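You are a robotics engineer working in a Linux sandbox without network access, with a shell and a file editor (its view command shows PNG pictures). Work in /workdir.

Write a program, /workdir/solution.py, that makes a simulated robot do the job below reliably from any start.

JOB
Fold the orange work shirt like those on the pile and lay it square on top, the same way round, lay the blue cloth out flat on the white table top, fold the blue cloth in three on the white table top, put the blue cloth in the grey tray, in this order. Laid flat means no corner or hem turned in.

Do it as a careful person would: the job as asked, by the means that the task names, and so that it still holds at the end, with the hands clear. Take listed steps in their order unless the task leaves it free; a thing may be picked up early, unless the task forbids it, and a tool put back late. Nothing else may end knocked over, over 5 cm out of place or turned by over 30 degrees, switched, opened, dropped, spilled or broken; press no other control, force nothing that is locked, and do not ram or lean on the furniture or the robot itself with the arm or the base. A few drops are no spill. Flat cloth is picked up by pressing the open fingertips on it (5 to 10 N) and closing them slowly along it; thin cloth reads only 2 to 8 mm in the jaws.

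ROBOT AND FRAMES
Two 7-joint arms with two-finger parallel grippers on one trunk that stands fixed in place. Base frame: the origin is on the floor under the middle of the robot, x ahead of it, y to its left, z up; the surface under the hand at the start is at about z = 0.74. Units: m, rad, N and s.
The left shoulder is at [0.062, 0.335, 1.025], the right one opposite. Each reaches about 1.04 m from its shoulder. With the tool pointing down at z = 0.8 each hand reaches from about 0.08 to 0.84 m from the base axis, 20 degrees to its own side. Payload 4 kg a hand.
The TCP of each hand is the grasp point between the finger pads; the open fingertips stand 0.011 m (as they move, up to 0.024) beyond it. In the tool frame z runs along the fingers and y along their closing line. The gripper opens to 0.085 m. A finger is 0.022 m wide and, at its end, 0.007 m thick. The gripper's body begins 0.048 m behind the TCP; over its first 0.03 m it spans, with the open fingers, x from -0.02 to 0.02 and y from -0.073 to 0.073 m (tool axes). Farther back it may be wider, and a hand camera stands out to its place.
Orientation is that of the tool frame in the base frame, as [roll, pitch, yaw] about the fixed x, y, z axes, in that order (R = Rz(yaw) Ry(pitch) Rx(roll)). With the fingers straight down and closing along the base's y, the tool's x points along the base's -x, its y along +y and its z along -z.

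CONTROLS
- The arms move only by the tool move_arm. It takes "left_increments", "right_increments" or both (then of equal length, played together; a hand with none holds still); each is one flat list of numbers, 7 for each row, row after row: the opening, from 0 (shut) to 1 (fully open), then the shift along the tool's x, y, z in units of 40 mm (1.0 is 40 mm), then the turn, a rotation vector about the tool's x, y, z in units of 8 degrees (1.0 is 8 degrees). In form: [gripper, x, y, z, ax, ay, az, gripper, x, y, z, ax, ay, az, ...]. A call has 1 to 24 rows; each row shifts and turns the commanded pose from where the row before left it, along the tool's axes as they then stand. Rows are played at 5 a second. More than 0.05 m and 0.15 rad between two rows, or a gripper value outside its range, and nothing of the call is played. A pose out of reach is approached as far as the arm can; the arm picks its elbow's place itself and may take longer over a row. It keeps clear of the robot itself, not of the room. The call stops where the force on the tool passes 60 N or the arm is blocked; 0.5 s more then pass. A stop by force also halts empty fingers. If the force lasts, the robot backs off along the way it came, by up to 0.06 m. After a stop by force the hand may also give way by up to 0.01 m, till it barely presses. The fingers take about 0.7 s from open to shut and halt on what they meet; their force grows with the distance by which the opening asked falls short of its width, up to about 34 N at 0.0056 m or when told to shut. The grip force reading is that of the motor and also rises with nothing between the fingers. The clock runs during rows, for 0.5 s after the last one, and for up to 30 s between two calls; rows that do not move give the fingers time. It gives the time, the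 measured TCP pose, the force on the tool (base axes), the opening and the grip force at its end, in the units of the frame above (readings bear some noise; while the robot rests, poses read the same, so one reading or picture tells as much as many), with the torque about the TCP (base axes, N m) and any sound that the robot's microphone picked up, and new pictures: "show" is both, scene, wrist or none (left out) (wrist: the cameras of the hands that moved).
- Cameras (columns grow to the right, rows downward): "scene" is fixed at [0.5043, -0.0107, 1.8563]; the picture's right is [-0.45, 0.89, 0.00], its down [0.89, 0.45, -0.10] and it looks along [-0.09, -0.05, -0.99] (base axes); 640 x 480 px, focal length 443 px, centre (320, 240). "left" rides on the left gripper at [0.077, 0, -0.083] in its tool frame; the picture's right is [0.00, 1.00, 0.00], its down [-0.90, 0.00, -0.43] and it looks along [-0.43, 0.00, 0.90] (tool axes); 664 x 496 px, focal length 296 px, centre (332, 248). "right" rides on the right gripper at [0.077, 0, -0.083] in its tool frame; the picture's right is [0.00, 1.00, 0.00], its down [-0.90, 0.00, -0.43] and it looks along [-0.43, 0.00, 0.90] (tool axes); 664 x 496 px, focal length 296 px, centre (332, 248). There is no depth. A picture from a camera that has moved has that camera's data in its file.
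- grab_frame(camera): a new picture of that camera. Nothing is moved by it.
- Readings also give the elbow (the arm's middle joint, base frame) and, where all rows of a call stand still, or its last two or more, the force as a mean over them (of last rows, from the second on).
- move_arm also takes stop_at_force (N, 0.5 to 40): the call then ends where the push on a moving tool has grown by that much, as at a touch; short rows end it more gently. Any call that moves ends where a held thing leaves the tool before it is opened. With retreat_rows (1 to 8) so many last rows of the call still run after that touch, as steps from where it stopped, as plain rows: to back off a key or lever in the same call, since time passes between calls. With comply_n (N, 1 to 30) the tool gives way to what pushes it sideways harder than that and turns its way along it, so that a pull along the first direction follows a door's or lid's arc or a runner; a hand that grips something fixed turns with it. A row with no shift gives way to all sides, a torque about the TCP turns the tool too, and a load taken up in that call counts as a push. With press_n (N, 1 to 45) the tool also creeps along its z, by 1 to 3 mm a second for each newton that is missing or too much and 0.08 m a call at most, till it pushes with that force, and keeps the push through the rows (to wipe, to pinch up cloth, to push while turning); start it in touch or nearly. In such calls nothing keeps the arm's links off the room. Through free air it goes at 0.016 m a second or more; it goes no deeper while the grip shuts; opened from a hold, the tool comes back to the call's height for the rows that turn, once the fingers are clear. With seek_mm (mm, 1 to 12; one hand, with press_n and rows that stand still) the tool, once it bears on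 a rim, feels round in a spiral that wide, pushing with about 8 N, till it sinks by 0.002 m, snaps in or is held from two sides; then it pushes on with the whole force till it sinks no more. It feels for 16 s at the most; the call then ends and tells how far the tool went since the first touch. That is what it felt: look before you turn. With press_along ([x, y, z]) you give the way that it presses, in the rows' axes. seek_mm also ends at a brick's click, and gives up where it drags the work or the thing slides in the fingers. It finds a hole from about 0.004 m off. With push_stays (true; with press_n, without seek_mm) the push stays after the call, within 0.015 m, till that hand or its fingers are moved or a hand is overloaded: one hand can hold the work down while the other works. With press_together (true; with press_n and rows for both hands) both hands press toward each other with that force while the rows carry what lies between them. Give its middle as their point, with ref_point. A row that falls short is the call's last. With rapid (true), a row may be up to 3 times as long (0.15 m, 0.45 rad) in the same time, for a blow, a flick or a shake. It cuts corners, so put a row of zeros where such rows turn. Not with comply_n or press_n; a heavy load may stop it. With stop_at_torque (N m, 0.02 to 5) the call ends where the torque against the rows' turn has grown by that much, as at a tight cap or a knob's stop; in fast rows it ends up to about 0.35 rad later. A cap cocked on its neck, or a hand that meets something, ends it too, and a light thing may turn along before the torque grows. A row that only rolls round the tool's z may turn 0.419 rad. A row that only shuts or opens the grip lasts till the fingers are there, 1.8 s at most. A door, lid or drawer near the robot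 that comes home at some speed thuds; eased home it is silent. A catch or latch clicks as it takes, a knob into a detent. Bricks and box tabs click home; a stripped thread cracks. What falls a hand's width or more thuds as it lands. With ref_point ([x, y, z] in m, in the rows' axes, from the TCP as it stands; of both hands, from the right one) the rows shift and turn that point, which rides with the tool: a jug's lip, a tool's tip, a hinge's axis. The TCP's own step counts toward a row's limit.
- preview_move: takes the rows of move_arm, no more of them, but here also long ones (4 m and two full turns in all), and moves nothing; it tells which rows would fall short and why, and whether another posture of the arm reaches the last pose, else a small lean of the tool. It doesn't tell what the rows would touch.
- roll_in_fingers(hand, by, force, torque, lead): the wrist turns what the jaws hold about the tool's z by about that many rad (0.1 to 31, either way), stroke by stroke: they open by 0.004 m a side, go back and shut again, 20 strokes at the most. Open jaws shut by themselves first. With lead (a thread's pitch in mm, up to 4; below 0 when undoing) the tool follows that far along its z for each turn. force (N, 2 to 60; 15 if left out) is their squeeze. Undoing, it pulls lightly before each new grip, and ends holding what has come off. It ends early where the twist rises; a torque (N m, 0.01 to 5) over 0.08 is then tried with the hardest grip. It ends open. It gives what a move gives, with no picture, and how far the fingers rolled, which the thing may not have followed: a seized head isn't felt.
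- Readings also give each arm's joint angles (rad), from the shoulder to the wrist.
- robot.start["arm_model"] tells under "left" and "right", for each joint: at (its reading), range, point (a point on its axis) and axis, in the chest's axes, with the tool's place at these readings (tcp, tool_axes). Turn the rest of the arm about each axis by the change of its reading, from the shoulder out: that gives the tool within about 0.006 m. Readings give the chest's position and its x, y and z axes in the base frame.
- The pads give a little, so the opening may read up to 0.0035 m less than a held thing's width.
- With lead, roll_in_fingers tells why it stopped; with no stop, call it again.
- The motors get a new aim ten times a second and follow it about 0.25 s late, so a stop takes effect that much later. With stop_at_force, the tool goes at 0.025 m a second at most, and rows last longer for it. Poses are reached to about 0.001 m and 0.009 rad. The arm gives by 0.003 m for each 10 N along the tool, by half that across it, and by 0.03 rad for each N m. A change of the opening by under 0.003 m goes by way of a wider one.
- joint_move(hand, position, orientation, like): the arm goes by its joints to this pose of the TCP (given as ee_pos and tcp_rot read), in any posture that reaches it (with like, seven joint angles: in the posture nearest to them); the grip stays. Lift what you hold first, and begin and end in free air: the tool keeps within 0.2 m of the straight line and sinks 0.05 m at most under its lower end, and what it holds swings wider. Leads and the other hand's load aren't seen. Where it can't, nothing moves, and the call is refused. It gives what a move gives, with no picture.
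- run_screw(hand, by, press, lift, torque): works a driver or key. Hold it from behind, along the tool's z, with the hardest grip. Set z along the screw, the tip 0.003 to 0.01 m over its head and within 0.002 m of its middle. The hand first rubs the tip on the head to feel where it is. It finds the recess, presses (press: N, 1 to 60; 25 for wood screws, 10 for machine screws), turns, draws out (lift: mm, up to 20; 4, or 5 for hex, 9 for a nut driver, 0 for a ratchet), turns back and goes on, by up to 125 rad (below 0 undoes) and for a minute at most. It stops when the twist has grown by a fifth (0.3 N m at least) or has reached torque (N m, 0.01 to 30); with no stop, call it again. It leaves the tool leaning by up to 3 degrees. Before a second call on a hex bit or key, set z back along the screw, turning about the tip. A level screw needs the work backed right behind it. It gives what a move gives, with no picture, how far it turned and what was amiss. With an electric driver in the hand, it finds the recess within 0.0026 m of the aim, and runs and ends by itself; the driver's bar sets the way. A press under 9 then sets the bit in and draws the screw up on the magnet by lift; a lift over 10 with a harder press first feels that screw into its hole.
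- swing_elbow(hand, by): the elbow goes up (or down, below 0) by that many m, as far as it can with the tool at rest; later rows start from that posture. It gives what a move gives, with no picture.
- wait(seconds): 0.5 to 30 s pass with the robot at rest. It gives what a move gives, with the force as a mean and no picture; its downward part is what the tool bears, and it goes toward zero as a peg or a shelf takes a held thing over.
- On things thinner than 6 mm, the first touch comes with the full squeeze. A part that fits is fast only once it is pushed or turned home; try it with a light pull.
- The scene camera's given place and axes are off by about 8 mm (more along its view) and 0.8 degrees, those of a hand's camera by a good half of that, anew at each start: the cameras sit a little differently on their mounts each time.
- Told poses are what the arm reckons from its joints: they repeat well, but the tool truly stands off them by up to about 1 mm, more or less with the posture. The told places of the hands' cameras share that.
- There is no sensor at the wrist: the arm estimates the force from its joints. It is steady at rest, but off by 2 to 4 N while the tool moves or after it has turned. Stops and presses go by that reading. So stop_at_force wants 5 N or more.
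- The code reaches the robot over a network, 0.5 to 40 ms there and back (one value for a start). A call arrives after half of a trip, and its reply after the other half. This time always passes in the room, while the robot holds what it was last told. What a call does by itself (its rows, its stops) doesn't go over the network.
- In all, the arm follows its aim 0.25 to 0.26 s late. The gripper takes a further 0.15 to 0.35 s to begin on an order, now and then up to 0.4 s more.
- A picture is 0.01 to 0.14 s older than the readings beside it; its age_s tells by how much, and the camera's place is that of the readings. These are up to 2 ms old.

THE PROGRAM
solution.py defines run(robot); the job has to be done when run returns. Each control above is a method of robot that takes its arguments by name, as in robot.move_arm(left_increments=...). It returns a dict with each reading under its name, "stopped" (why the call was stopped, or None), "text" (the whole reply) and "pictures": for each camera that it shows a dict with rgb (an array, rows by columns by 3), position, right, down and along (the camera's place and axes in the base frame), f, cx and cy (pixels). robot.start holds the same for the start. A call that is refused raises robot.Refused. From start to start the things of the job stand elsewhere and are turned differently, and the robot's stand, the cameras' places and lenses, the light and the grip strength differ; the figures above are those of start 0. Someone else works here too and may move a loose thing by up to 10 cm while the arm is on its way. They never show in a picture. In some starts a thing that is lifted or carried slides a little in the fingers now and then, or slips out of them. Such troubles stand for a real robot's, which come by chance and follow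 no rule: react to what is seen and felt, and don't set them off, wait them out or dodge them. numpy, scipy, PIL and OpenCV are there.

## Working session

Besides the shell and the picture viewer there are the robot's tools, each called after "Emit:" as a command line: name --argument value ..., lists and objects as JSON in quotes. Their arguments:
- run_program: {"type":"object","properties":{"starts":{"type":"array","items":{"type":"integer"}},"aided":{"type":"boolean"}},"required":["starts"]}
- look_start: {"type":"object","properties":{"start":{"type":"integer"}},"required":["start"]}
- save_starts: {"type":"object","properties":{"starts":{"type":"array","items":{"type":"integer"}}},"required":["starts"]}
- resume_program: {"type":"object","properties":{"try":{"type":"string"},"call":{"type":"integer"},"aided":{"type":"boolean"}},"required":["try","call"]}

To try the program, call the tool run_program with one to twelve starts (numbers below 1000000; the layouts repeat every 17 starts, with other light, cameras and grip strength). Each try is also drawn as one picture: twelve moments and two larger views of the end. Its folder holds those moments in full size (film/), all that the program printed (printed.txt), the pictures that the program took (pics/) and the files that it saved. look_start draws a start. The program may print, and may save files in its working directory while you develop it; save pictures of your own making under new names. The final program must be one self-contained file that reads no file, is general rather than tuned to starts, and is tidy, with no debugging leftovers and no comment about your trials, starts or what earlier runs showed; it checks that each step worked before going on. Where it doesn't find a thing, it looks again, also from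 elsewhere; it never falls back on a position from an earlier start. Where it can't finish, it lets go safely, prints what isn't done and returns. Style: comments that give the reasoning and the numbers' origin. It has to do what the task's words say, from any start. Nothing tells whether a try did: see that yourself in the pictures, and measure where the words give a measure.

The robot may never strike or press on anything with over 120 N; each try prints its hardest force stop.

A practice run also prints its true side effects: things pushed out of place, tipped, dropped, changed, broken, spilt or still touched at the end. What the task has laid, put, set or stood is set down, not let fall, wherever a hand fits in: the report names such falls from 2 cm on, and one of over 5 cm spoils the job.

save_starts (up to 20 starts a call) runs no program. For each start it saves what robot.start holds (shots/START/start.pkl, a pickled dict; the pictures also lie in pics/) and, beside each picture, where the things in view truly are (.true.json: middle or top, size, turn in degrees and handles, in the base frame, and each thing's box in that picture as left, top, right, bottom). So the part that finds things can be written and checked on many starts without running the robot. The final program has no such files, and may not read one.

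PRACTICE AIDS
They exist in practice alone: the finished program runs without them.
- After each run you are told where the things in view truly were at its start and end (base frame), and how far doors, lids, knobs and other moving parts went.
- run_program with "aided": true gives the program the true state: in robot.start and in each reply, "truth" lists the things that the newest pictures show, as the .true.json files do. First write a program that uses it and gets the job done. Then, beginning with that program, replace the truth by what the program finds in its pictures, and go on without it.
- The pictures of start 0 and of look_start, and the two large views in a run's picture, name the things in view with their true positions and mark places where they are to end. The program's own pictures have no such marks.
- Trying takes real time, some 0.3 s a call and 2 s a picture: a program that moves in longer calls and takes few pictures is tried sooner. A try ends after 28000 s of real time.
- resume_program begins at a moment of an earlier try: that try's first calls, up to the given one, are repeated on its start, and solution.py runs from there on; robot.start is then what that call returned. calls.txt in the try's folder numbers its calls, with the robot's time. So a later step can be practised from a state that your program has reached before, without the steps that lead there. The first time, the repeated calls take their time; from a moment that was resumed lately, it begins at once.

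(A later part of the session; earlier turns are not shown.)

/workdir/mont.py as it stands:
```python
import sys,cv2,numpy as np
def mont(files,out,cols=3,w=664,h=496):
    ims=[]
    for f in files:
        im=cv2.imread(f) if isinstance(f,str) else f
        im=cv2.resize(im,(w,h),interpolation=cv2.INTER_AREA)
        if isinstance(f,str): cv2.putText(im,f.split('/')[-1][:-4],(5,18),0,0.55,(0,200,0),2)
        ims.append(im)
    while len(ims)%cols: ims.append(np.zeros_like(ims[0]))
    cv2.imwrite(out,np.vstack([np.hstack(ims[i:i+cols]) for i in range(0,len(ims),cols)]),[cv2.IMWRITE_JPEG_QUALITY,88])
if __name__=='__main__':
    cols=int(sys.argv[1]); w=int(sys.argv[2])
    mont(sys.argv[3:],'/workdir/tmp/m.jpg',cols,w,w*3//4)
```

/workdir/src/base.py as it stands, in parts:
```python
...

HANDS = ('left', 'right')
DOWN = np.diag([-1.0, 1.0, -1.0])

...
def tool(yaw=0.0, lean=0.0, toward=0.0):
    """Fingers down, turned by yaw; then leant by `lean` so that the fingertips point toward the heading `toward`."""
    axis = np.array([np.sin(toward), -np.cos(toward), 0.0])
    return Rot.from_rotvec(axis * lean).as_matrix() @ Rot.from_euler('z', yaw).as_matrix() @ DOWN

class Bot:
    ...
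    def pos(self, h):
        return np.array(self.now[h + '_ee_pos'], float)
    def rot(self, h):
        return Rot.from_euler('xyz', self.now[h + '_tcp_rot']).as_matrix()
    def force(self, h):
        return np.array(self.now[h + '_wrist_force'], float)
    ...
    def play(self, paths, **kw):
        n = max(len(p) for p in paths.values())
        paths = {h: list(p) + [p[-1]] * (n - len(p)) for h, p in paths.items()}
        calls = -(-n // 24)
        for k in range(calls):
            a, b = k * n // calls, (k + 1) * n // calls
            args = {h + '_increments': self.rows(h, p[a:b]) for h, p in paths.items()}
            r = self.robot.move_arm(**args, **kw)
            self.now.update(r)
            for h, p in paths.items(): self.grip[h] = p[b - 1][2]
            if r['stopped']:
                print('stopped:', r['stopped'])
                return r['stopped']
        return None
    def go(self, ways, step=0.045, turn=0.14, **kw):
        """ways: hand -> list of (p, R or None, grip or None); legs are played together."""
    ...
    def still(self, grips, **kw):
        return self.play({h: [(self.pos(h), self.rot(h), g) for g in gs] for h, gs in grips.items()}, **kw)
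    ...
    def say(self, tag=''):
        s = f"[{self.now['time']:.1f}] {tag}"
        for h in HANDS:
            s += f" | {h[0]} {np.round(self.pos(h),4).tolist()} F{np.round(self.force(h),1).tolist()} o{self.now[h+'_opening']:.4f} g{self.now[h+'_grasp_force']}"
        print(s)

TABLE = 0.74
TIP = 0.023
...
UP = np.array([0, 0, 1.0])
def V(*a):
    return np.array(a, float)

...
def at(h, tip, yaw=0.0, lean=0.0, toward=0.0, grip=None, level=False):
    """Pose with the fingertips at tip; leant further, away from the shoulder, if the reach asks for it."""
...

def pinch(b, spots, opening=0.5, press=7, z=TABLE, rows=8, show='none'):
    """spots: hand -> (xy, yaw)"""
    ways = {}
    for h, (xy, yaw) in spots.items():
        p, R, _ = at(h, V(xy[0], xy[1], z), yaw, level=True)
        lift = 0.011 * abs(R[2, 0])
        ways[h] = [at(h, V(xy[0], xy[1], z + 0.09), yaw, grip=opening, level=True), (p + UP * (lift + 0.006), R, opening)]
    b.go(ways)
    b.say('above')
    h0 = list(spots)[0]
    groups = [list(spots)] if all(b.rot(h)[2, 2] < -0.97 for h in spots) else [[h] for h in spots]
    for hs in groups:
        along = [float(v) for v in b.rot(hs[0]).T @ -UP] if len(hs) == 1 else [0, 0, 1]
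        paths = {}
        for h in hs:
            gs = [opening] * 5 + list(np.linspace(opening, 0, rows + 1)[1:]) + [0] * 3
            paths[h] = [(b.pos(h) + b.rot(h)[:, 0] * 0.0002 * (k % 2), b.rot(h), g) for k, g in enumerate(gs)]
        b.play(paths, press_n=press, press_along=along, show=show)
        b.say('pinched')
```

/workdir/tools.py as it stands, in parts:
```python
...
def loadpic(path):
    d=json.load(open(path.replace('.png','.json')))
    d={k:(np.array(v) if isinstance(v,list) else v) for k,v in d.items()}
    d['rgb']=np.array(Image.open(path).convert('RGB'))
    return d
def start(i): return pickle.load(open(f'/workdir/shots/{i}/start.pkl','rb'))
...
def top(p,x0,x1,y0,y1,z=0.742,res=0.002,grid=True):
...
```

View /workdir/tmp/m.jpg

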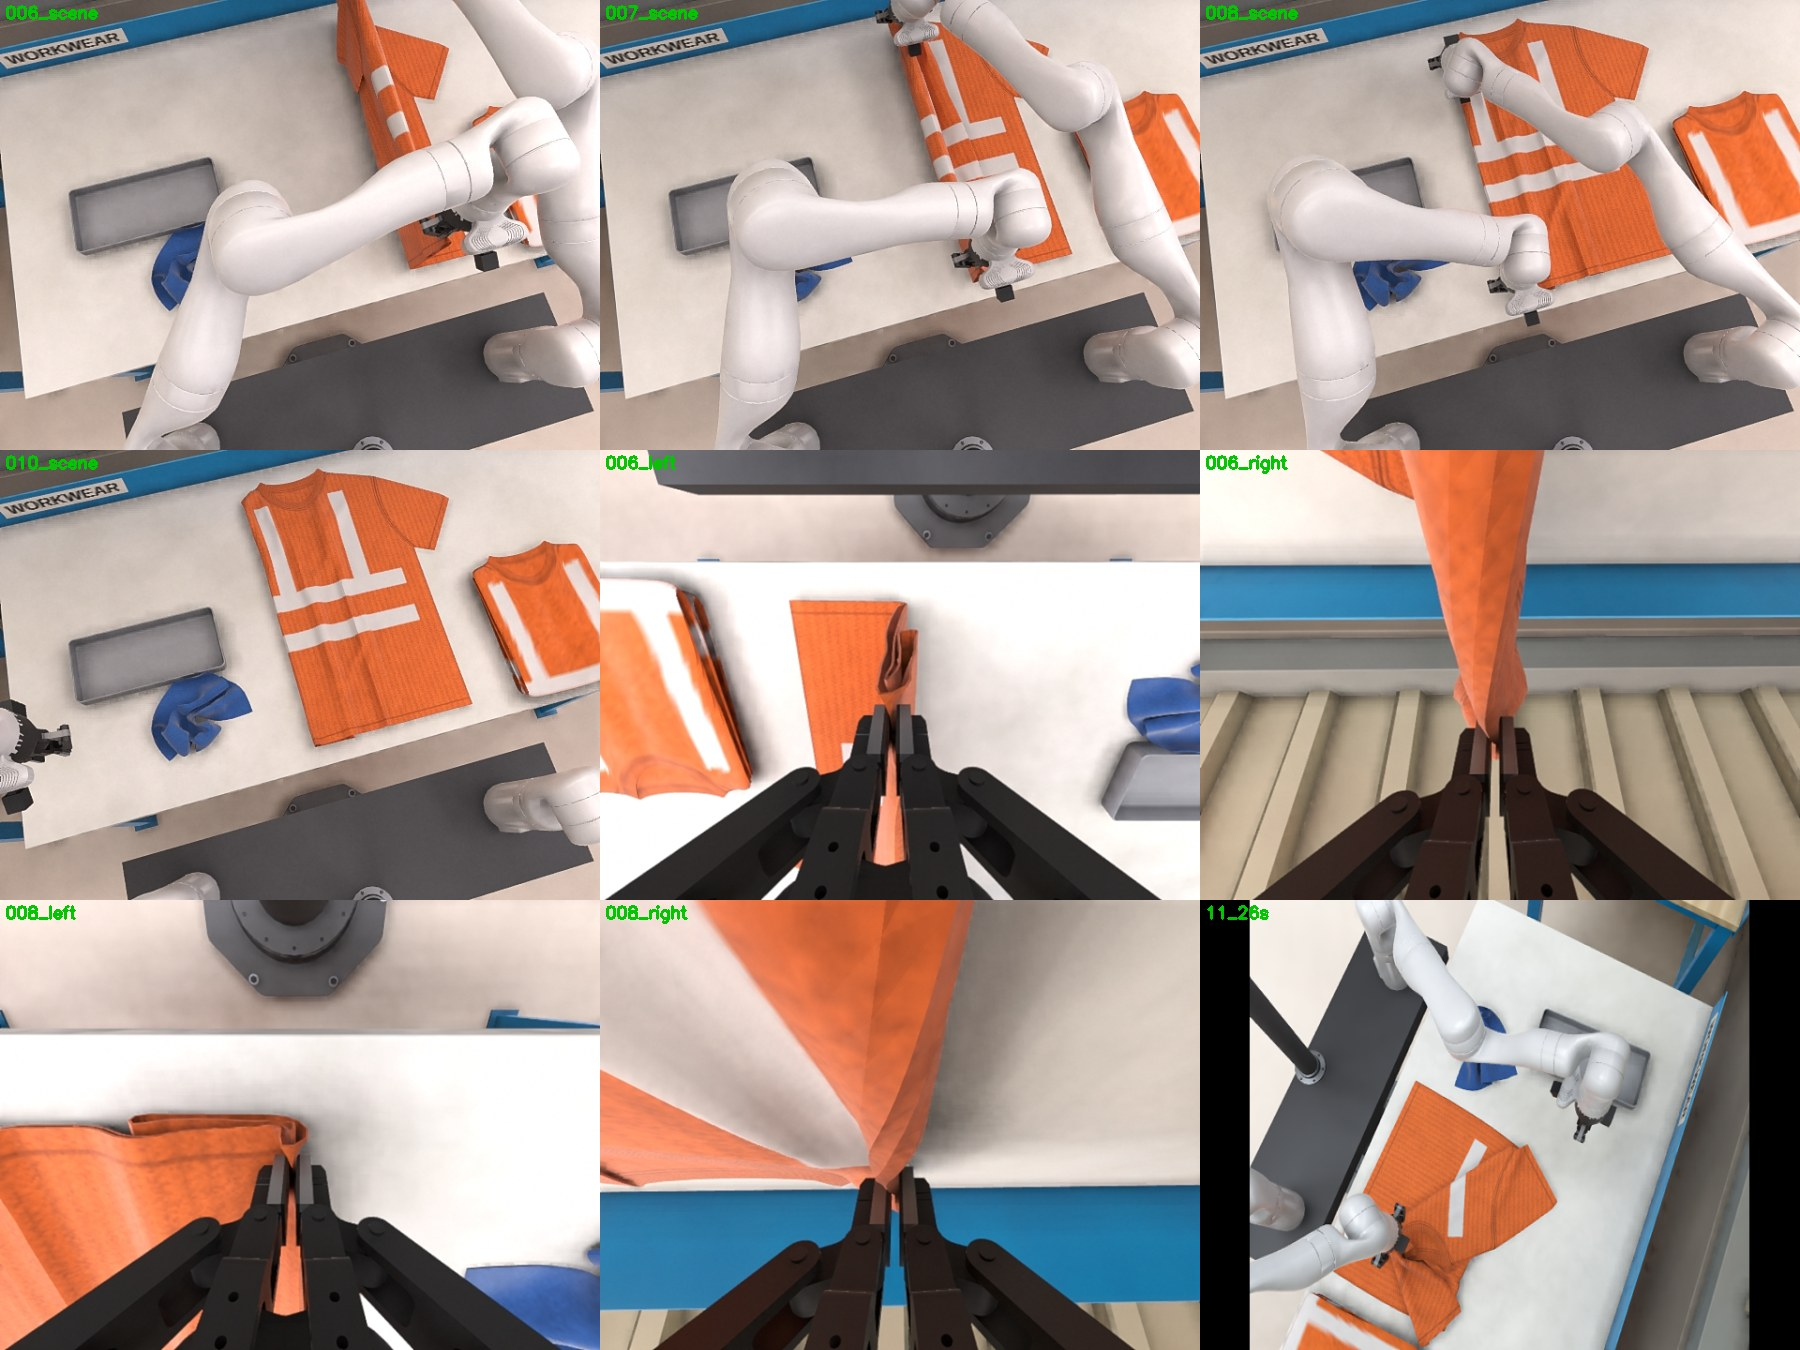

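```bash
cd /workdir; cat > kin.py <<'EOF'
import numpy as np, pickle
from scipy.spatial.transform import Rotation as Rot
S=pickle.load(open('/workdir/shots/0/start.pkl','rb'))
M=S['arm_model']; CH=np.array([0,0,1.0248])
def fk(h,q):
    m=M[h]; R=np.eye(3); t=np.zeros(3); pts=[]; axs=[]
    for a,p,x,qi in zip(m['at'],m['point'],m['axis'],q):
        p=np.array(p);x=np.array(x)/np.linalg.norm(x)
        pts.append(R@p+t+CH); axs.append(R@x)
        Ri=Rot.from_rotvec(x*(qi-a)).as_matrix()
        t=t+R@(p-Ri@p); R=R@Ri
    return R@np.array(m['tcp'])+t+CH, R@np.array(m['tool_axes']).T, np.array(pts), np.array(axs)
EOF
python3 -c "
from kin import *
np.set_printoptions(precision=3,suppress=True)
for h in ('left','right'):
    for q in ([0]*7,[0,0.5,0,1.3,0,1.34,0],[0.3,0.5,0,1.3,0,1.34,0],[0,0.5,0.5,1.3,0,1.34,0],[0,0.5,0,1.3,0,1.34,0.5]):
        p,R,pts,ax=fk(h,q); print(h,q,p,'x',R[:,0],'z',R[:,2],'elb',pts[3],'wr',pts[5])
p,R,pts,ax=fk('left',[0]*7); print(pts)
import pickle
for i in range(17):
    s=pickle.load(open(f'shots/{i}/start.pkl','rb')); print(i,np.array(s['left_ee_pos']),s['left_joint angles'],np.array(s['right_ee_pos']),s['right_joint angles'])
"
```

```text
left [0, 0, 0, 0, 0, 0, 0] [0.06  0.329 2.069] x [-1.  0.  0.] z [0. 0. 1.] elb [0.06  0.335 1.446] wr [0.06  0.329 1.76 ]
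left [0, 0.5, 0, 1.3, 0, 1.34, 0] [0.568 0.329 1.013] x [1.    0.    0.002] z [ 0.002 -0.    -1.   ] elb [0.262 0.335 1.394] wr [0.568 0.329 1.323]
left [0.3, 0.5, 0, 1.3, 0, 1.34, 0] [0.545 0.178 1.013] x [ 0.955 -0.295  0.002] z [ 0.002 -0.001 -1.   ] elb [0.254 0.276 1.394] wr [0.545 0.179 1.323]
left [0, 0.5, 0.5, 1.3, 0, 1.34, 0] [0.525 0.547 1.037] x [0.906 0.42  0.053] z [-0.05   0.23  -0.972] elb [0.264 0.336 1.393] wr [0.541 0.476 1.337]
left [0, 0.5, 0, 1.3, 0, 1.34, 0.5] [0.568 0.329 1.013] x [ 0.878 -0.479  0.001] z [ 0.002 -0.    -1.   ] elb [0.262 0.335 1.394] wr [0.568 0.329 1.323]
right [0, 0, 0, 0, 0, 0, 0] [ 0.06  -0.329  2.069] x [-1.  0.  0.] z [ 0. -0.  1.] elb [ 0.06  -0.335  1.446] wr [ 0.06  -0.329  1.76 ]
right [0, 0.5, 0, 1.3, 0, 1.34, 0] [ 0.568 -0.329  1.013] x [ 1.    -0.     0.001] z [ 0.001  0.    -1.   ] elb [ 0.262 -0.335  1.394] wr [ 0.568 -0.329  1.323]
right [0.3, 0.5, 0, 1.3, 0, 1.34, 0] [ 0.545 -0.179  1.013] x [0.955 0.295 0.001] z [ 0.001  0.001 -1.   ] elb [ 0.254 -0.276  1.394] wr [ 0.545 -0.179  1.323]
right [0, 0.5, 0.5, 1.3, 0, 1.34, 0] [ 0.525 -0.547  1.037] x [ 0.906 -0.42   0.053] z [-0.05  -0.23  -0.972] elb [ 0.264 -0.336  1.393] wr [ 0.541 -0.476  1.337]
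right [0, 0.5, 0, 1.3, 0, 1.34, 0.5] [ 0.568 -0.329  1.013] x [0.878 0.479 0.001] z [ 0.001  0.    -1.   ] elb [ 0.262 -0.335  1.394] wr [ 0.568 -0.329  1.323]
[[0.06  0.33  0.896]
 [0.06  0.335 1.025]
 [0.06  0.342 1.235]
 [0.06  0.335 1.446]
 [0.06  0.329 1.654]
 [0.06  0.329 1.76 ]
 [0.06  0.329 1.927]]
0 [0.541 0.049 1.075] [0.407, 0.634, -0.279, 0.894, 0.164, 1.632, 2.519] [ 0.475 -0.409  1.036] [0.677, 0.578, 1.44, 1.581, -0.576, 1.491, -2.351]
1 [0.513 0.313 1.035] [-0.651, 0.654, -1.26, 1.422, 0.62, 1.504, 2.56] [ 0.51  -0.189  1.011] [-0.227, 0.567, -0.897, 1.421, 0.443, 1.365, 2.459]
2 [0.511 0.184 1.013] [-0.143, 0.525, -0.745, 1.412, 0.358, 1.342, 2.525] [ 0.431 -0.159  1.069] [-0.126, 0.325, -0.77, 1.491, 0.225, 1.419, 2.491]
3 [0.535 0.092 1.016] [0.202, 0.607, -0.49, 1.182, 0.276, 1.415, 2.482] [ 0.521 -0.348  0.986] [-0.688, 0.675, -1.145, 1.508, 0.623, 1.36, 2.639]
4 [0.453 0.082 1.056] [0.316, 0.403, -0.377, 1.351, 0.147, 1.414, 2.454] [ 0.485 -0.244  1.   ] [-0.398, 0.489, -0.908, 1.574, 0.396, 1.276, 2.571]
5 [0.494 0.226 0.973] [-0.175, 0.463, -0.604, 1.593, 0.279, 1.173, 2.653] [ 0.486 -0.244  0.995] [-0.394, 0.492, -0.901, 1.585, 0.4, 1.26, 2.569]
6 [0.375 0.03  1.006] [0.658, 0.344, -0.138, 1.574, 0.049, 1.227, 2.337] [ 0.464 -0.423  1.033] [0.407, 0.332, 0.874, 1.607, -0.262, 1.323, -2.635]
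7 [0.532 0.109 1.008] [0.124, 0.604, -0.574, 1.241, 0.319, 1.386, 2.466] [ 0.449 -0.306  1.039] [-0.829, 0.667, -1.553, 1.618, 0.668, 1.524, 2.384]
8 [0.527 0.131 0.987] [0.099, 0.574, -0.52, 1.344, 0.284, 1.297, 2.515] [ 0.468 -0.275  1.041] [-0.686, 0.639, -1.428, 1.545, 0.632, 1.506, 2.389]
9 [0.443 0.123 1.052] [0.124, 0.358, -0.532, 1.454, 0.182, 1.381, 2.478] [ 0.55  -0.405  1.004] [0.487, 0.689, 1.203, 1.398, -0.641, 1.478, -2.454]
10 [0.53  0.124 1.009] [0.066, 0.593, -0.627, 1.271, 0.34, 1.382, 2.468] [ 0.455 -0.296  1.059] [-0.782, 0.611, -1.489, 1.545, 0.609, 1.545, 2.436]
11 [0.521 0.154 1.016] [0.075, 0.511, -0.48, 1.335, 0.234, 1.351, 2.588] [ 0.485 -0.245  1.04 ] [-0.552, 0.623, -1.307, 1.48, 0.6, 1.492, 2.389]
12 [0.448 0.104 1.036] [0.147, 0.403, -0.564, 1.449, 0.216, 1.351, 2.421] [ 0.448 -0.308  1.034] [-0.831, 0.679, -1.559, 1.632, 0.684, 1.518, 2.372]
13 [0.374 0.034 1.049] [0.688, 0.305, -0.089, 1.484, 0.028, 1.354, 2.363] [ 0.443 -0.315  1.078] [-0.869, 0.579, -1.534, 1.532, 0.579, 1.581, 2.491]
14 [0.514 0.36  1.005] [0.473, 0.454, 0.822, 1.536, -0.34, 1.3, -2.751] [ 0.533 -0.103  0.985] [0.178, 0.609, -0.483, 1.278, 0.278, 1.319, 2.485]
15 [0.5   0.211 1.043] [-0.304, 0.513, -0.932, 1.401, 0.41, 1.428, 2.522] [ 0.435 -0.148  1.061] [-0.056, 0.339, -0.709, 1.487, 0.22, 1.396, 2.477]
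16 [0.541 0.048 1.078] [0.403, 0.639, -0.293, 0.881, 0.173, 1.642, 2.513] [ 0.552 -0.466  1.009] [0.215, 0.604, 0.874, 1.323, -0.457, 1.419, -2.505]
```

```bash
cd /workdir; python3 - <<'EOF'
s=open('src/base.py').read()
s=s.replace("DOWN = np.diag([-1.0, 1.0, -1.0])","DOWN = np.diag([1.0, -1.0, -1.0])")
s=s.replace("""            if r['stopped']:
                print('stopped:', r['stopped'])
                return r['stopped']
""","""            miss = max(np.linalg.norm(self.pos(h) - p[b - 1][0]) for h, p in paths.items())
            if r['stopped'] or (miss > 0.008 and 'press_n' not in kw):
                print('SHORT', round(miss, 3), r['stopped'], [l for l in r['text'].split('\\n') if not l.startswith(('left_', 'right_', 'chest', 'time'))], self.now['left_joint angles'], self.now['right_joint angles'])
                return r['stopped'] or 'short'
""")
s=s.replace("""            s += f" | {h[0]} {np.round(self.pos(h),4).tolist()} F{np.round(self.force(h),1).tolist()} o{self.now[h+'_opening']:.4f} g{self.now[h+'_grasp_force']}"
        print(s)""","""            s += f" |{h[0]} {np.round(self.pos(h),3).tolist()} o{self.now[h+'_opening']*1000:.1f} g{self.now[h+'_grasp_force']}"
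        LOG.append(s)
        open('log.txt', 'w').write('\\n'.join(LOG) + '\\n')""")
s=s.replace("HANDS = (","LOG = []\ndef log(*a):\n    LOG.append(' '.join(str(x) for x in a)); open('log.txt', 'w').write('\\n'.join(LOG) + '\\n')\nHANDS = (",1)
s=s.replace("print('SHORT'","log('SHORT'")
s=s[:s.index('def pinch(')]
s+='''
L, R_ = 'left', 'right'
def pose(tip, R, grip=None):
    return np.asarray(tip, float) - TIP * R[:, 2], R, grip

def home(b):
    for h, y in ((L, 0.33), (R_, -0.45)):
        p, R, _ = pose(V(0.5, y, 1.0), tool(0, 0.3, 0))
        r = b.robot.joint_move(hand=h, position=[float(v) for v in p], orientation=[float(v) for v in Rot.from_matrix(R).as_euler('xyz')], like=[0, 0.5, 0, 1.3, 0, 1.2, 0])
        b.now.update(r)
    b.say('home')

def pinch(b, spots, opening=0.5, press=7, rows=4, show='none', over=0.09):
    """spots: hand -> (tip xyz, R)"""
    ways = {}
    for h, (tip, R) in spots.items():
        low = 0.011 * abs(R[2, 0]) + 0.0425 * opening * abs(R[2, 1])
        ways[h] = [pose(tip + UP * over, R, opening), pose(tip + UP * (low + 0.004), R, opening)]
    b.go(ways)
    for h in spots:
        along = [float(v) for v in b.rot(h).T @ -UP]
        gs = [opening] * 4 + list(np.linspace(opening, 0, rows + 1)[1:])
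        b.play({h: [(b.pos(h), b.rot(h), g) for g in gs]}, press_n=press, press_along=along, show=show)
        b.say('pinched')

def shirt_truth(b, tag):
    for t in b.now.get('truth', []):
        if t['name'] == 'orange work shirt':
            log(tag, 'own', t['own_corners'], 'neck', t['neck'], 'ext', t['corners'], 'top', t['top_z'], 'open', t['lies_open'])

def look(b, h, xy, height=0.42, other=None):
    """Hand camera straight above xy."""
    R = tool(0, 0.445, 0)
    cam = V(xy[0], xy[1], TABLE + height)
    p = cam - R @ V(0.077, 0, -0.083)
    ways = {h: [(b.pos(h) + UP * 0.08, None, None), (p, R, 1.0)]}
    if other is not None:
        o = L if h == R_ else R_
        ways[o] = [(b.pos(o) + UP * 0.08, None, None), other]
    b.go(ways, show='both')
'''
open('src/base.py','w').write(s)
EOF
cat > src/e3.py <<'EOF'
def side_fold(b, hem, sh, n, RL, RR, path, show='none'):
    pinch(b, {L: (hem, RL), R_: (sh, RR)}, show=show)
    for leg in path:
        b.go({L: [pose(hem + n * s + UP * z, RL) for s, z in leg], R_: [pose(sh + n * s + UP * z, RR) for s, z in leg]}, step=0.03, show=show)
        b.say('leg')
    b.still({L: [0.35], R_: [0.35]})

def run(robot):
    b = Bot(robot)
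    T = {t['name']: t for t in robot.start['truth']}
    sh = T['orange work shirt']; hx = sh['own_corners'][0][0]; cy = sh['neck'][1]
    key = (round(hx, 3), round(cy, 2))
    t0 = time.time(); Z = TABLE
    park = pose(V(0.45, 0.3, 1.0), tool(-0.7, 0.3, -0.7))
    home(b)
    RL = tool(-np.pi / 2, 0.7, -np.pi / 2)
    RR = tool(0, 0.8 if hx < 0.3 else 0.95, 0)
    Y = V(0, 1, 0)
    shift = 0.11
    side_fold(b, V(hx + 0.025, cy + 0.143, Z), V(hx + 0.625, cy + 0.143, Z), -Y, RL, RR,
              [[(0.03, 0.08), (0.14, 0.24)], [(0.12, 0.20), (-0.06, 0.03), (-shift + 0.01, 0.012)]], show='wrist')
    look(b, R_, (hx + 0.3, cy + shift - 0.05), other=park); shirt_truth(b, 'left')
    c = cy + shift
    side_fold(b, V(hx + 0.025, c - 0.143, Z), V(hx + 0.625, c - 0.143, Z), Y, RL, RR,
              [[(0.07, 0.08), (0.22, 0.24)], [(0.2, 0.20), (0.04, 0.04), (0.005, 0.012)]], show='wrist')
    look(b, R_, (hx + 0.3, c), other=park); shirt_truth(b, 'right')
    x = hx + 0.325
    RL = tool(-np.pi / 2, 0.5, -np.pi / 2); RR = tool(np.pi / 2, 0.0, np.pi / 2)
    pinch(b, {L: (V(x, c + 0.125, Z), RL), R_: (V(x, c - 0.125, Z), RR)}, opening=0.6, show='wrist')
    def seq(ws, **kw):
        b.go({L: [at(L, V(a, c + 0.125, Z + z), -np.pi / 2, 0.5, -np.pi / 2) for a, z in ws], R_: [at(R_, V(a, c - 0.125, Z + z), np.pi / 2) for a, z in ws]}, **kw); b.say('seq')
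    seq([(x, 0.2), (x + 0.06, 0.37)], step=0.03, show='both')
    seq([(x + 0.03, 0.33), (x - 0.24, 0.06), (x - 0.325, 0.018)], step=0.03, show='wrist')
    b.still({L: [0.4], R_: [0.4]})
    look(b, R_, (hx + 0.25, c - 0.1), other=park); shirt_truth(b, 'half')
    log('real', time.time() - t0)
EOF
cat src/base.py src/e3.py > solution.py
```

```text
(no output)
```

Emit:
run_program --starts '[1,0]' --aided true

```text
start 1: the program ran to its end; ended at 104 s after 23 calls; force stops 0; side effects: none; picture: runs/005_start1/film.png
truly, at the start (base frame, m): orange work shirt middle [0.645, -0.15, 0.742], its own corners (two of the hem, then the upper outer ends) [[0.278, 0.099, 0.742], [0.278, -0.399, 0.742], [0.827, -0.512, 0.741], [0.827, 0.212, 0.741]], the middle of its top edge [0.959, -0.15, 0.742], 100% lying open; blue cloth middle [0.418, 0.257, 0.754], its own corners [[0.337, 0.332, 0.742], [0.384, 0.255, 0.741], [0.396, 0.134, 0.741], [0.492, 0.234, 0.787]], 39% lying open; white table top top [0.63, -0.15, 0.74], turned -90.0 degrees; wash tray top [0.58, 0.33, 0.744], turned -90.0 degrees; grey tray middle [0.58, 0.33, 0.757], turned -90.0 degrees
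truly, at the end (base frame, m): orange work shirt middle [0.427, -0.051, 0.753], its own corners (two of the hem, then the upper outer ends) [[0.562, 0.11, 0.742], [0.547, -0.174, 0.749], [0.515, -0.054, 0.748], [0.519, 0.022, 0.752]], the middle of its top edge [0.606, -0.074, 0.743], 34% lying open; blue cloth middle [0.418, 0.257, 0.754], its own corners [[0.337, 0.332, 0.742], [0.384, 0.255, 0.741], [0.396, 0.134, 0.741], [0.492, 0.234, 0.787]], 39% lying open; white table top top [0.63, -0.15, 0.74], turned -90.0 degrees; wash tray top [0.58, 0.33, 0.744], turned -90.0 degrees; grey tray middle [0.58, 0.33, 0.757], turned -90.0 degrees

start 0: the program ran to its end; ended at 102 s after 23 calls; force stops 0; side effects: none; picture: runs/005_start0/film.png
truly, at the start (base frame, m): orange work shirt middle [0.645, -0.35, 0.742], its own corners (two of the hem, then the upper outer ends) [[0.278, -0.101, 0.742], [0.278, -0.599, 0.742], [0.827, -0.712, 0.741], [0.827, 0.012, 0.741]], the middle of its top edge [0.959, -0.35, 0.742], 100% lying open; blue cloth middle [0.419, 0.057, 0.753], its own corners [[0.337, 0.132, 0.742], [0.384, 0.055, 0.741], [0.396, -0.066, 0.741], [0.552, 0.037, 0.741]], 43% lying open; white table top top [0.63, -0.35, 0.74], turned -90.0 degrees; wash tray top [0.561, 0.265, 0.744], turned 2.0 degrees; grey tray middle [0.561, 0.265, 0.757], turned 2.0 degrees
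truly, at the end (base frame, m): orange work shirt middle [0.43, -0.246, 0.753], its own corners (two of the hem, then the upper outer ends) [[0.575, -0.106, 0.748], [0.573, -0.388, 0.748], [0.513, -0.302, 0.745], [0.497, -0.171, 0.745]], the middle of its top edge [0.605, -0.237, 0.742], 33% lying open; blue cloth middle [0.419, 0.057, 0.753], its own corners [[0.337, 0.132, 0.742], [0.384, 0.055, 0.741], [0.396, -0.066, 0.741], [0.552, 0.037, 0.741]], 43% lying open; white table top top [0.63, -0.35, 0.74], turned -90.0 degrees; wash tray top [0.561, 0.265, 0.744], turned 2.0 degrees; grey tray middle [0.561, 0.265, 0.757], turned 2.0 degrees
```

```bash
cd /workdir; for d in runs/005*; do echo $d; cut -c1-420 $d/log.txt; ls $d/pics/*.png | xargs -n1 basename | tr '\n' ' '; done
```

```text
runs/005_start0
[16.8] home |l [0.493, 0.33, 1.022] o85.1 g0.1 |r [0.493, -0.45, 1.022] o85.1 g0.1
[28.2] pinched |l [0.305, -0.196, 0.768] o3.3 g9.6 |r [0.886, -0.206, 0.769] o42.5 g0.0
[31.8] pinched |l [0.305, -0.196, 0.768] o3.3 g9.2 |r [0.887, -0.206, 0.767] o3.3 g33.2
[35.1] leg |l [0.303, -0.332, 0.993] o3.3 g8.8 |r [0.887, -0.346, 0.991] o3.3 g33.4
[38.2] leg |l [0.304, -0.093, 0.771] o2.9 g8.8 |r [0.886, -0.107, 0.77] o3.3 g33.8
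left own [[0.277, -0.136, 0.742], [0.277, -0.492, 0.742], [0.831, -0.594, 0.741], [0.813, -0.257, 0.753]] neck [0.948, -0.229, 0.742] ext [[0.286, -0.068, 0.742], [0.277, -0.492, 0.742], [0.822, -0.604, 0.742], [0.922, -0.093, 0.742]] top 0.763 open 0.81
[56.5] pinched |l [0.308, -0.37, 0.768] o4.4 g11.6 |r [0.887, -0.382, 0.767] o42.9 g0.0
[59.9] pinched |l [0.308, -0.37, 0.768] o4.4 g11.5 |r [0.89, -0.382, 0.766] o3.5 g22.0
SHORT 0.011 None ["left joints allow a turn about the tool's z of: [3.491, -4.538]", "right joints allow a turn about the tool's z of: [3.316, -3.84]"] [0.045, 0.6, -1.206, 1.918, 0.553, 0.389, 0.119] [0.45, 0.906, 0.449, 0.977, -0.265, 0.538, -0.129]
[63.0] leg |l [0.302, -0.148, 0.993] o4.0 g11.3 |r [0.886, -0.163, 0.985] o3.5 g22.2
[65.9] leg |l [0.303, -0.363, 0.771] o4.4 g11.0 |r [0.886, -0.378, 0.771] o3.5 g21.9
right own [[0.273, -0.14, 0.742], [0.28, -0.348, 0.742], [0.821, -0.201, 0.745], [0.8, -0.287, 0.743]] neck [0.93, -0.253, 0.742] ext [[0.913, -0.104, 0.741], [0.28, -0.073, 0.746], [0.293, -0.409, 0.751], [0.913, -0.383, 0.741]] top 0.766 open 0.56
[84.9] pinched |l [0.605, -0.102, 0.769] o6.4 g18.6 |r [0.603, -0.364, 0.767] o51.3 g0.0
[89.1] pinched |l [0.605, -0.102, 0.769] o5.9 g17.7 |r [0.605, -0.364, 0.769] o4.8 g33.7
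[92.2] seq |l [0.66, -0.103, 1.124] o5.9 g17.6 |r [0.662, -0.363, 1.128] o4.4 g33.6
SHORT 0.013 None ['right hand out of reach, approached as far as the arm can: row 19 (row 19: joint 4 at its end (1 is at the shoulder); short by 0.012 m and 0.0 rad)', "left joints allow a turn about the tool's z of: [3.84, -5.236]", "right joints allow a turn about the tool's z of: [5.061, -2.793]"] [0.665, 0.728, -0.347, 2.143, 0.66, -0.131, 0.017] [-0.288, 0.45, -0.168, 2.529, 0.396, 0.178, 1.318]
[96.8] seq |l [0.281, -0.106, 0.778] o5.9 g17.8 |r [0.29, -0.364, 0.786] o4.4 g34.0
half own [[0.575, -0.106, 0.748], [0.573, -0.388, 0.748], [0.513, -0.302, 0.745], [0.497, -0.171, 0.745]] neck [0.605, -0.237, 0.742] ext [[0.571, -0.073, 0.769], [0.273, -0.096, 0.747], [0.282, -0.393, 0.755], [0.569, -0.421, 0.752]] top 0.783 open 0.33
real 535.6076371669769
000_left.png 000_right.png 000_scene.png 006_left.png 008_right.png 009_left.png 009_right.png 011_left.png 011_right.png 014_left.png 014_right.png 014_scene.png 016_left.png 018_right.png 019_left.png 019_right.png 021_left.png 021_right.png 023_left.png 023_right.png 023_scene.png 025_left.png 027_right.png 028_left.png 028_right.png 028_scene.png 029_left.png 029_right.png 032_left.png 032_right.png 032_scene.png runs/005_start1
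[15.1] home |l [0.493, 0.33, 1.022] o85.1 g0.1 |r [0.493, -0.45, 1.022] o85.1 g0.1
[27.6] pinched |l [0.302, 0.007, 0.767] o2.9 g5.1 |r [0.887, -0.006, 0.769] o42.8 g0.0
[33.1] pinched |l [0.302, 0.007, 0.767] o2.9 g5.9 |r [0.887, -0.005, 0.767] o3.6 g14.7
[35.6] leg |l [0.304, -0.132, 0.995] o2.3 g3.9 |r [0.886, -0.147, 0.993] o3.6 g14.4
SHORT 0.01 None ['right hand out of reach, approached as far as the arm can: row 13 (row 13: joint 4 at its end (1 is at the shoulder); short by 0.009 m and 0.0 rad)', "left joints allow a turn about the tool's z of: [2.618, -5.934]", "right joints allow a turn about the tool's z of: [2.269, -3.84]"] [-0.503, 1.077, -0.85, 2.51, -0.077, -0.251, 1.649] [0.607, 1.604, 0.351, 0.035, 0.209, 0.878, -0.82]
[39.1] leg |l [0.302, 0.107, 0.769] o2.3 g3.8 |r [0.888, 0.084, 0.771] o3.6 g14.2
left own [[0.286, 0.043, 0.742], [0.285, -0.291, 0.742], [0.834, -0.399, 0.741], [0.8, -0.067, 0.747]] neck [0.952, -0.035, 0.742] ext [[0.278, 0.111, 0.744], [0.285, -0.291, 0.742], [0.825, -0.409, 0.742], [0.926, 0.097, 0.744]] top 0.771 open 0.8
[53.9] pinched |l [0.308, -0.171, 0.768] o4.3 g22.4 |r [0.886, -0.186, 0.77] o42.8 g0.1
[62.2] pinched |l [0.308, -0.171, 0.768] o4.3 g23.2 |r [0.886, -0.186, 0.766] o4.0 g6.9
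[65.5] leg |l [0.303, 0.052, 0.994] o4.0 g22.9 |r [0.888, 0.037, 0.994] o4.0 g7.5
[69.3] leg |l [0.303, -0.163, 0.77] o4.0 g23.0 |r [0.887, -0.178, 0.769] o4.0 g7.5
right own [[0.28, 0.047, 0.742], [0.305, -0.162, 0.741], [0.821, -0.001, 0.745], [0.794, -0.082, 0.744]] neck [0.944, -0.045, 0.742] ext [[0.92, 0.095, 0.751], [0.274, 0.115, 0.744], [0.305, -0.219, 0.756], [0.93, -0.189, 0.75]] top 0.769 open 0.57
[86.1] pinched |l [0.603, 0.095, 0.768] o5.2 g5.0 |r [0.602, -0.166, 0.769] o51.7 g0.1
[89.8] pinched |l [0.603, 0.095, 0.768] o5.2 g5.0 |r [0.603, -0.165, 0.77] o8.5 g14.4
[93.2] seq |l [0.662, 0.096, 1.124] o4.3 g2.6 |r [0.663, -0.165, 1.129] o7.2 g10.8
[99.0] seq |l [0.279, 0.098, 0.778] o4.3 g2.5 |r [0.278, -0.165, 0.782] o7.2 g11.4
half own [[0.562, 0.11, 0.742], [0.547, -0.174, 0.749], [0.515, -0.054, 0.748], [0.519, 0.022, 0.752]] neck [0.606, -0.074, 0.743] ext [[0.278, 0.101, 0.748], [0.258, -0.187, 0.758], [0.573, -0.228, 0.762], [0.546, 0.151, 0.746]] top 0.78 open 0.34
real 500.8306884765625
000_left.png 000_right.png 000_scene.png 006_left.png 008_right.png 010_left.png 010_right.png 011_left.png 011_right.png 014_left.png 014_right.png 014_scene.png 016_left.png 018_right.png 020_left.png 020_right.png 021_left.png 021_right.png 024_left.png 024_right.png 024_scene.png 026_left.png 028_right.png 029_left.png 029_right.png 029_scene.png 030_left.png 030_right.png 033_left.png 033_right.png 033_scene.png 
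```

```bash
cd /workdir; cat > rect.py <<'EOF'
import sys
from tools import *
# usage: rect.py cols x0 x1 dy res  file:cy ...
cols=int(sys.argv[1]); x0,x1,dy,res=map(float,sys.argv[2:6])
ims=[]
for a in sys.argv[6:]:
    parts=a.split(':'); f=parts[0]; cy=float(parts[1]); z=float(parts[2]) if len(parts)>2 else 0.748
    im=top(loadpic(f),x0,x1,cy-dy,cy+dy,z=z,res=res)
    cv2.putText(im,f.split('/')[-3]+'/'+f.split('/')[-1][:-4],(30,28),0,0.45,(255,0,0),1)
    ims.append(im)
h=min(i.shape[0] for i in ims); w=min(i.shape[1] for i in ims); ims=[i[:h,:w] for i in ims]
while len(ims)%cols: ims.append(np.zeros_like(ims[0]))
cv2.imwrite('/workdir/tmp/m.jpg',np.vstack([np.hstack(ims[i:i+cols]) for i in range(0,len(ims),cols)]),[cv2.IMWRITE_JPEG_QUALITY,90])
EOF
A=runs/005_start0/pics; B=runs/005_start1/pics; python3 rect.py 3 0.2 1.02 0.4 0.0015 $A/014_right.png:-0.33 $A/023_right.png:-0.33 $A/032_right.png:-0.4 $B/014_right.png:-0.13 $B/024_right.png:-0.13 $B/033_right.png:-0.2
```

```text
(no output)
```

View /workdir/tmp/m.jpg

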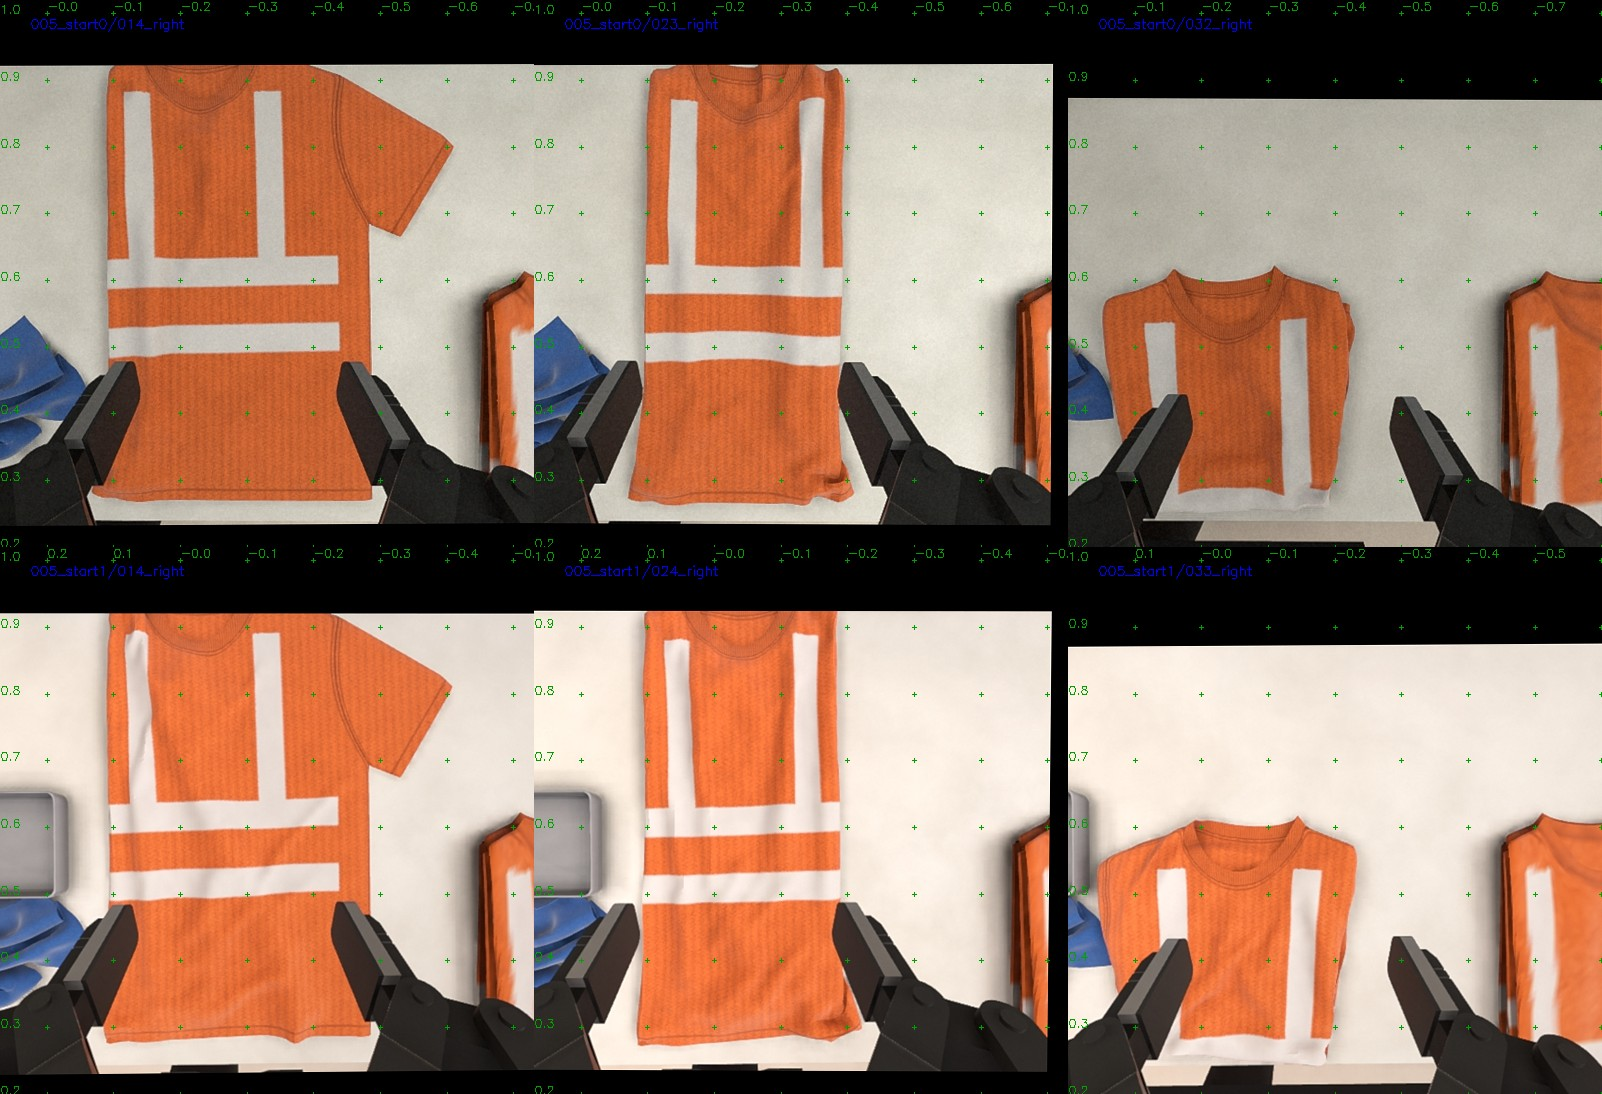

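```bash
cd /workdir; A=runs/005_start0/pics; B=runs/005_start1/pics; python3 mont.py 3 560 $A/028_scene.png $A/028_right.png $A/029_left.png $B/029_scene.png $B/029_left.png $B/030_right.png
```

```text
(no output)
```

View /workdir/tmp/m.jpg

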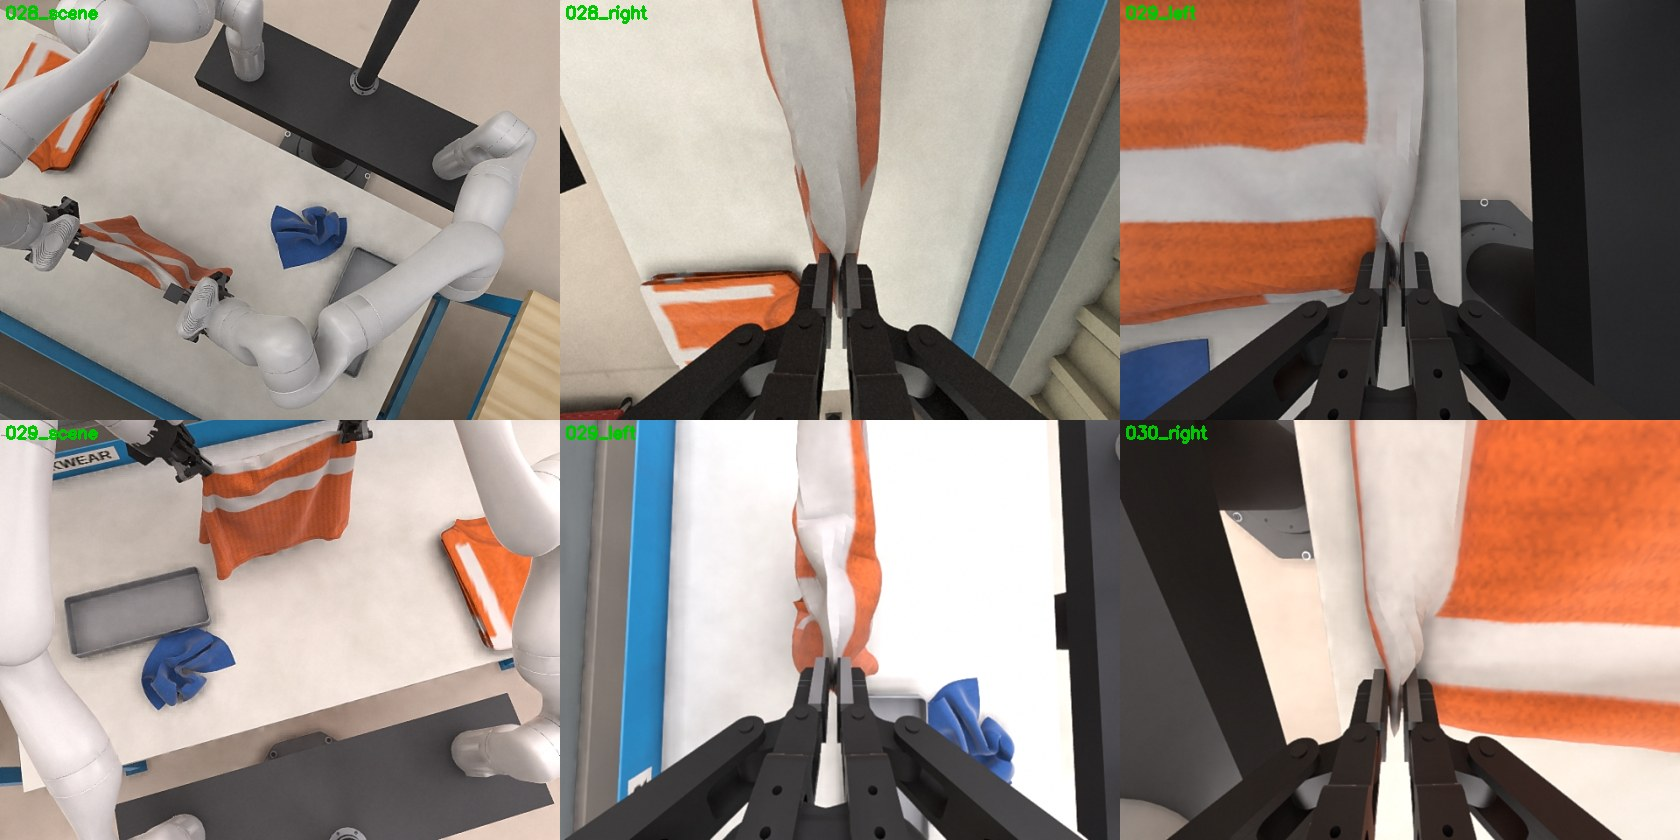

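```bash
cd /workdir; cat runs/005_start0/calls.txt | tr '\n' ';'
```

```text
1 8.3 s joint_move;2 16.8 s joint_move;3 20.5 s move_arm;4 28.2 s move_arm;5 31.8 s move_arm;6 35.1 s move_arm;7 38.2 s move_arm;8 40.3 s move_arm;9 43.6 s move_arm;10 48.4 s move_arm;11 56.5 s move_arm;12 59.9 s move_arm;13 63.0 s move_arm;14 65.9 s move_arm;15 67.1 s move_arm;16 72.0 s move_arm;17 76.8 s move_arm;18 84.9 s move_arm;19 89.1 s move_arm;20 92.2 s move_arm;21 96.8 s move_arm;22 98.2 s move_arm;23 101.6 s move_arm;
```

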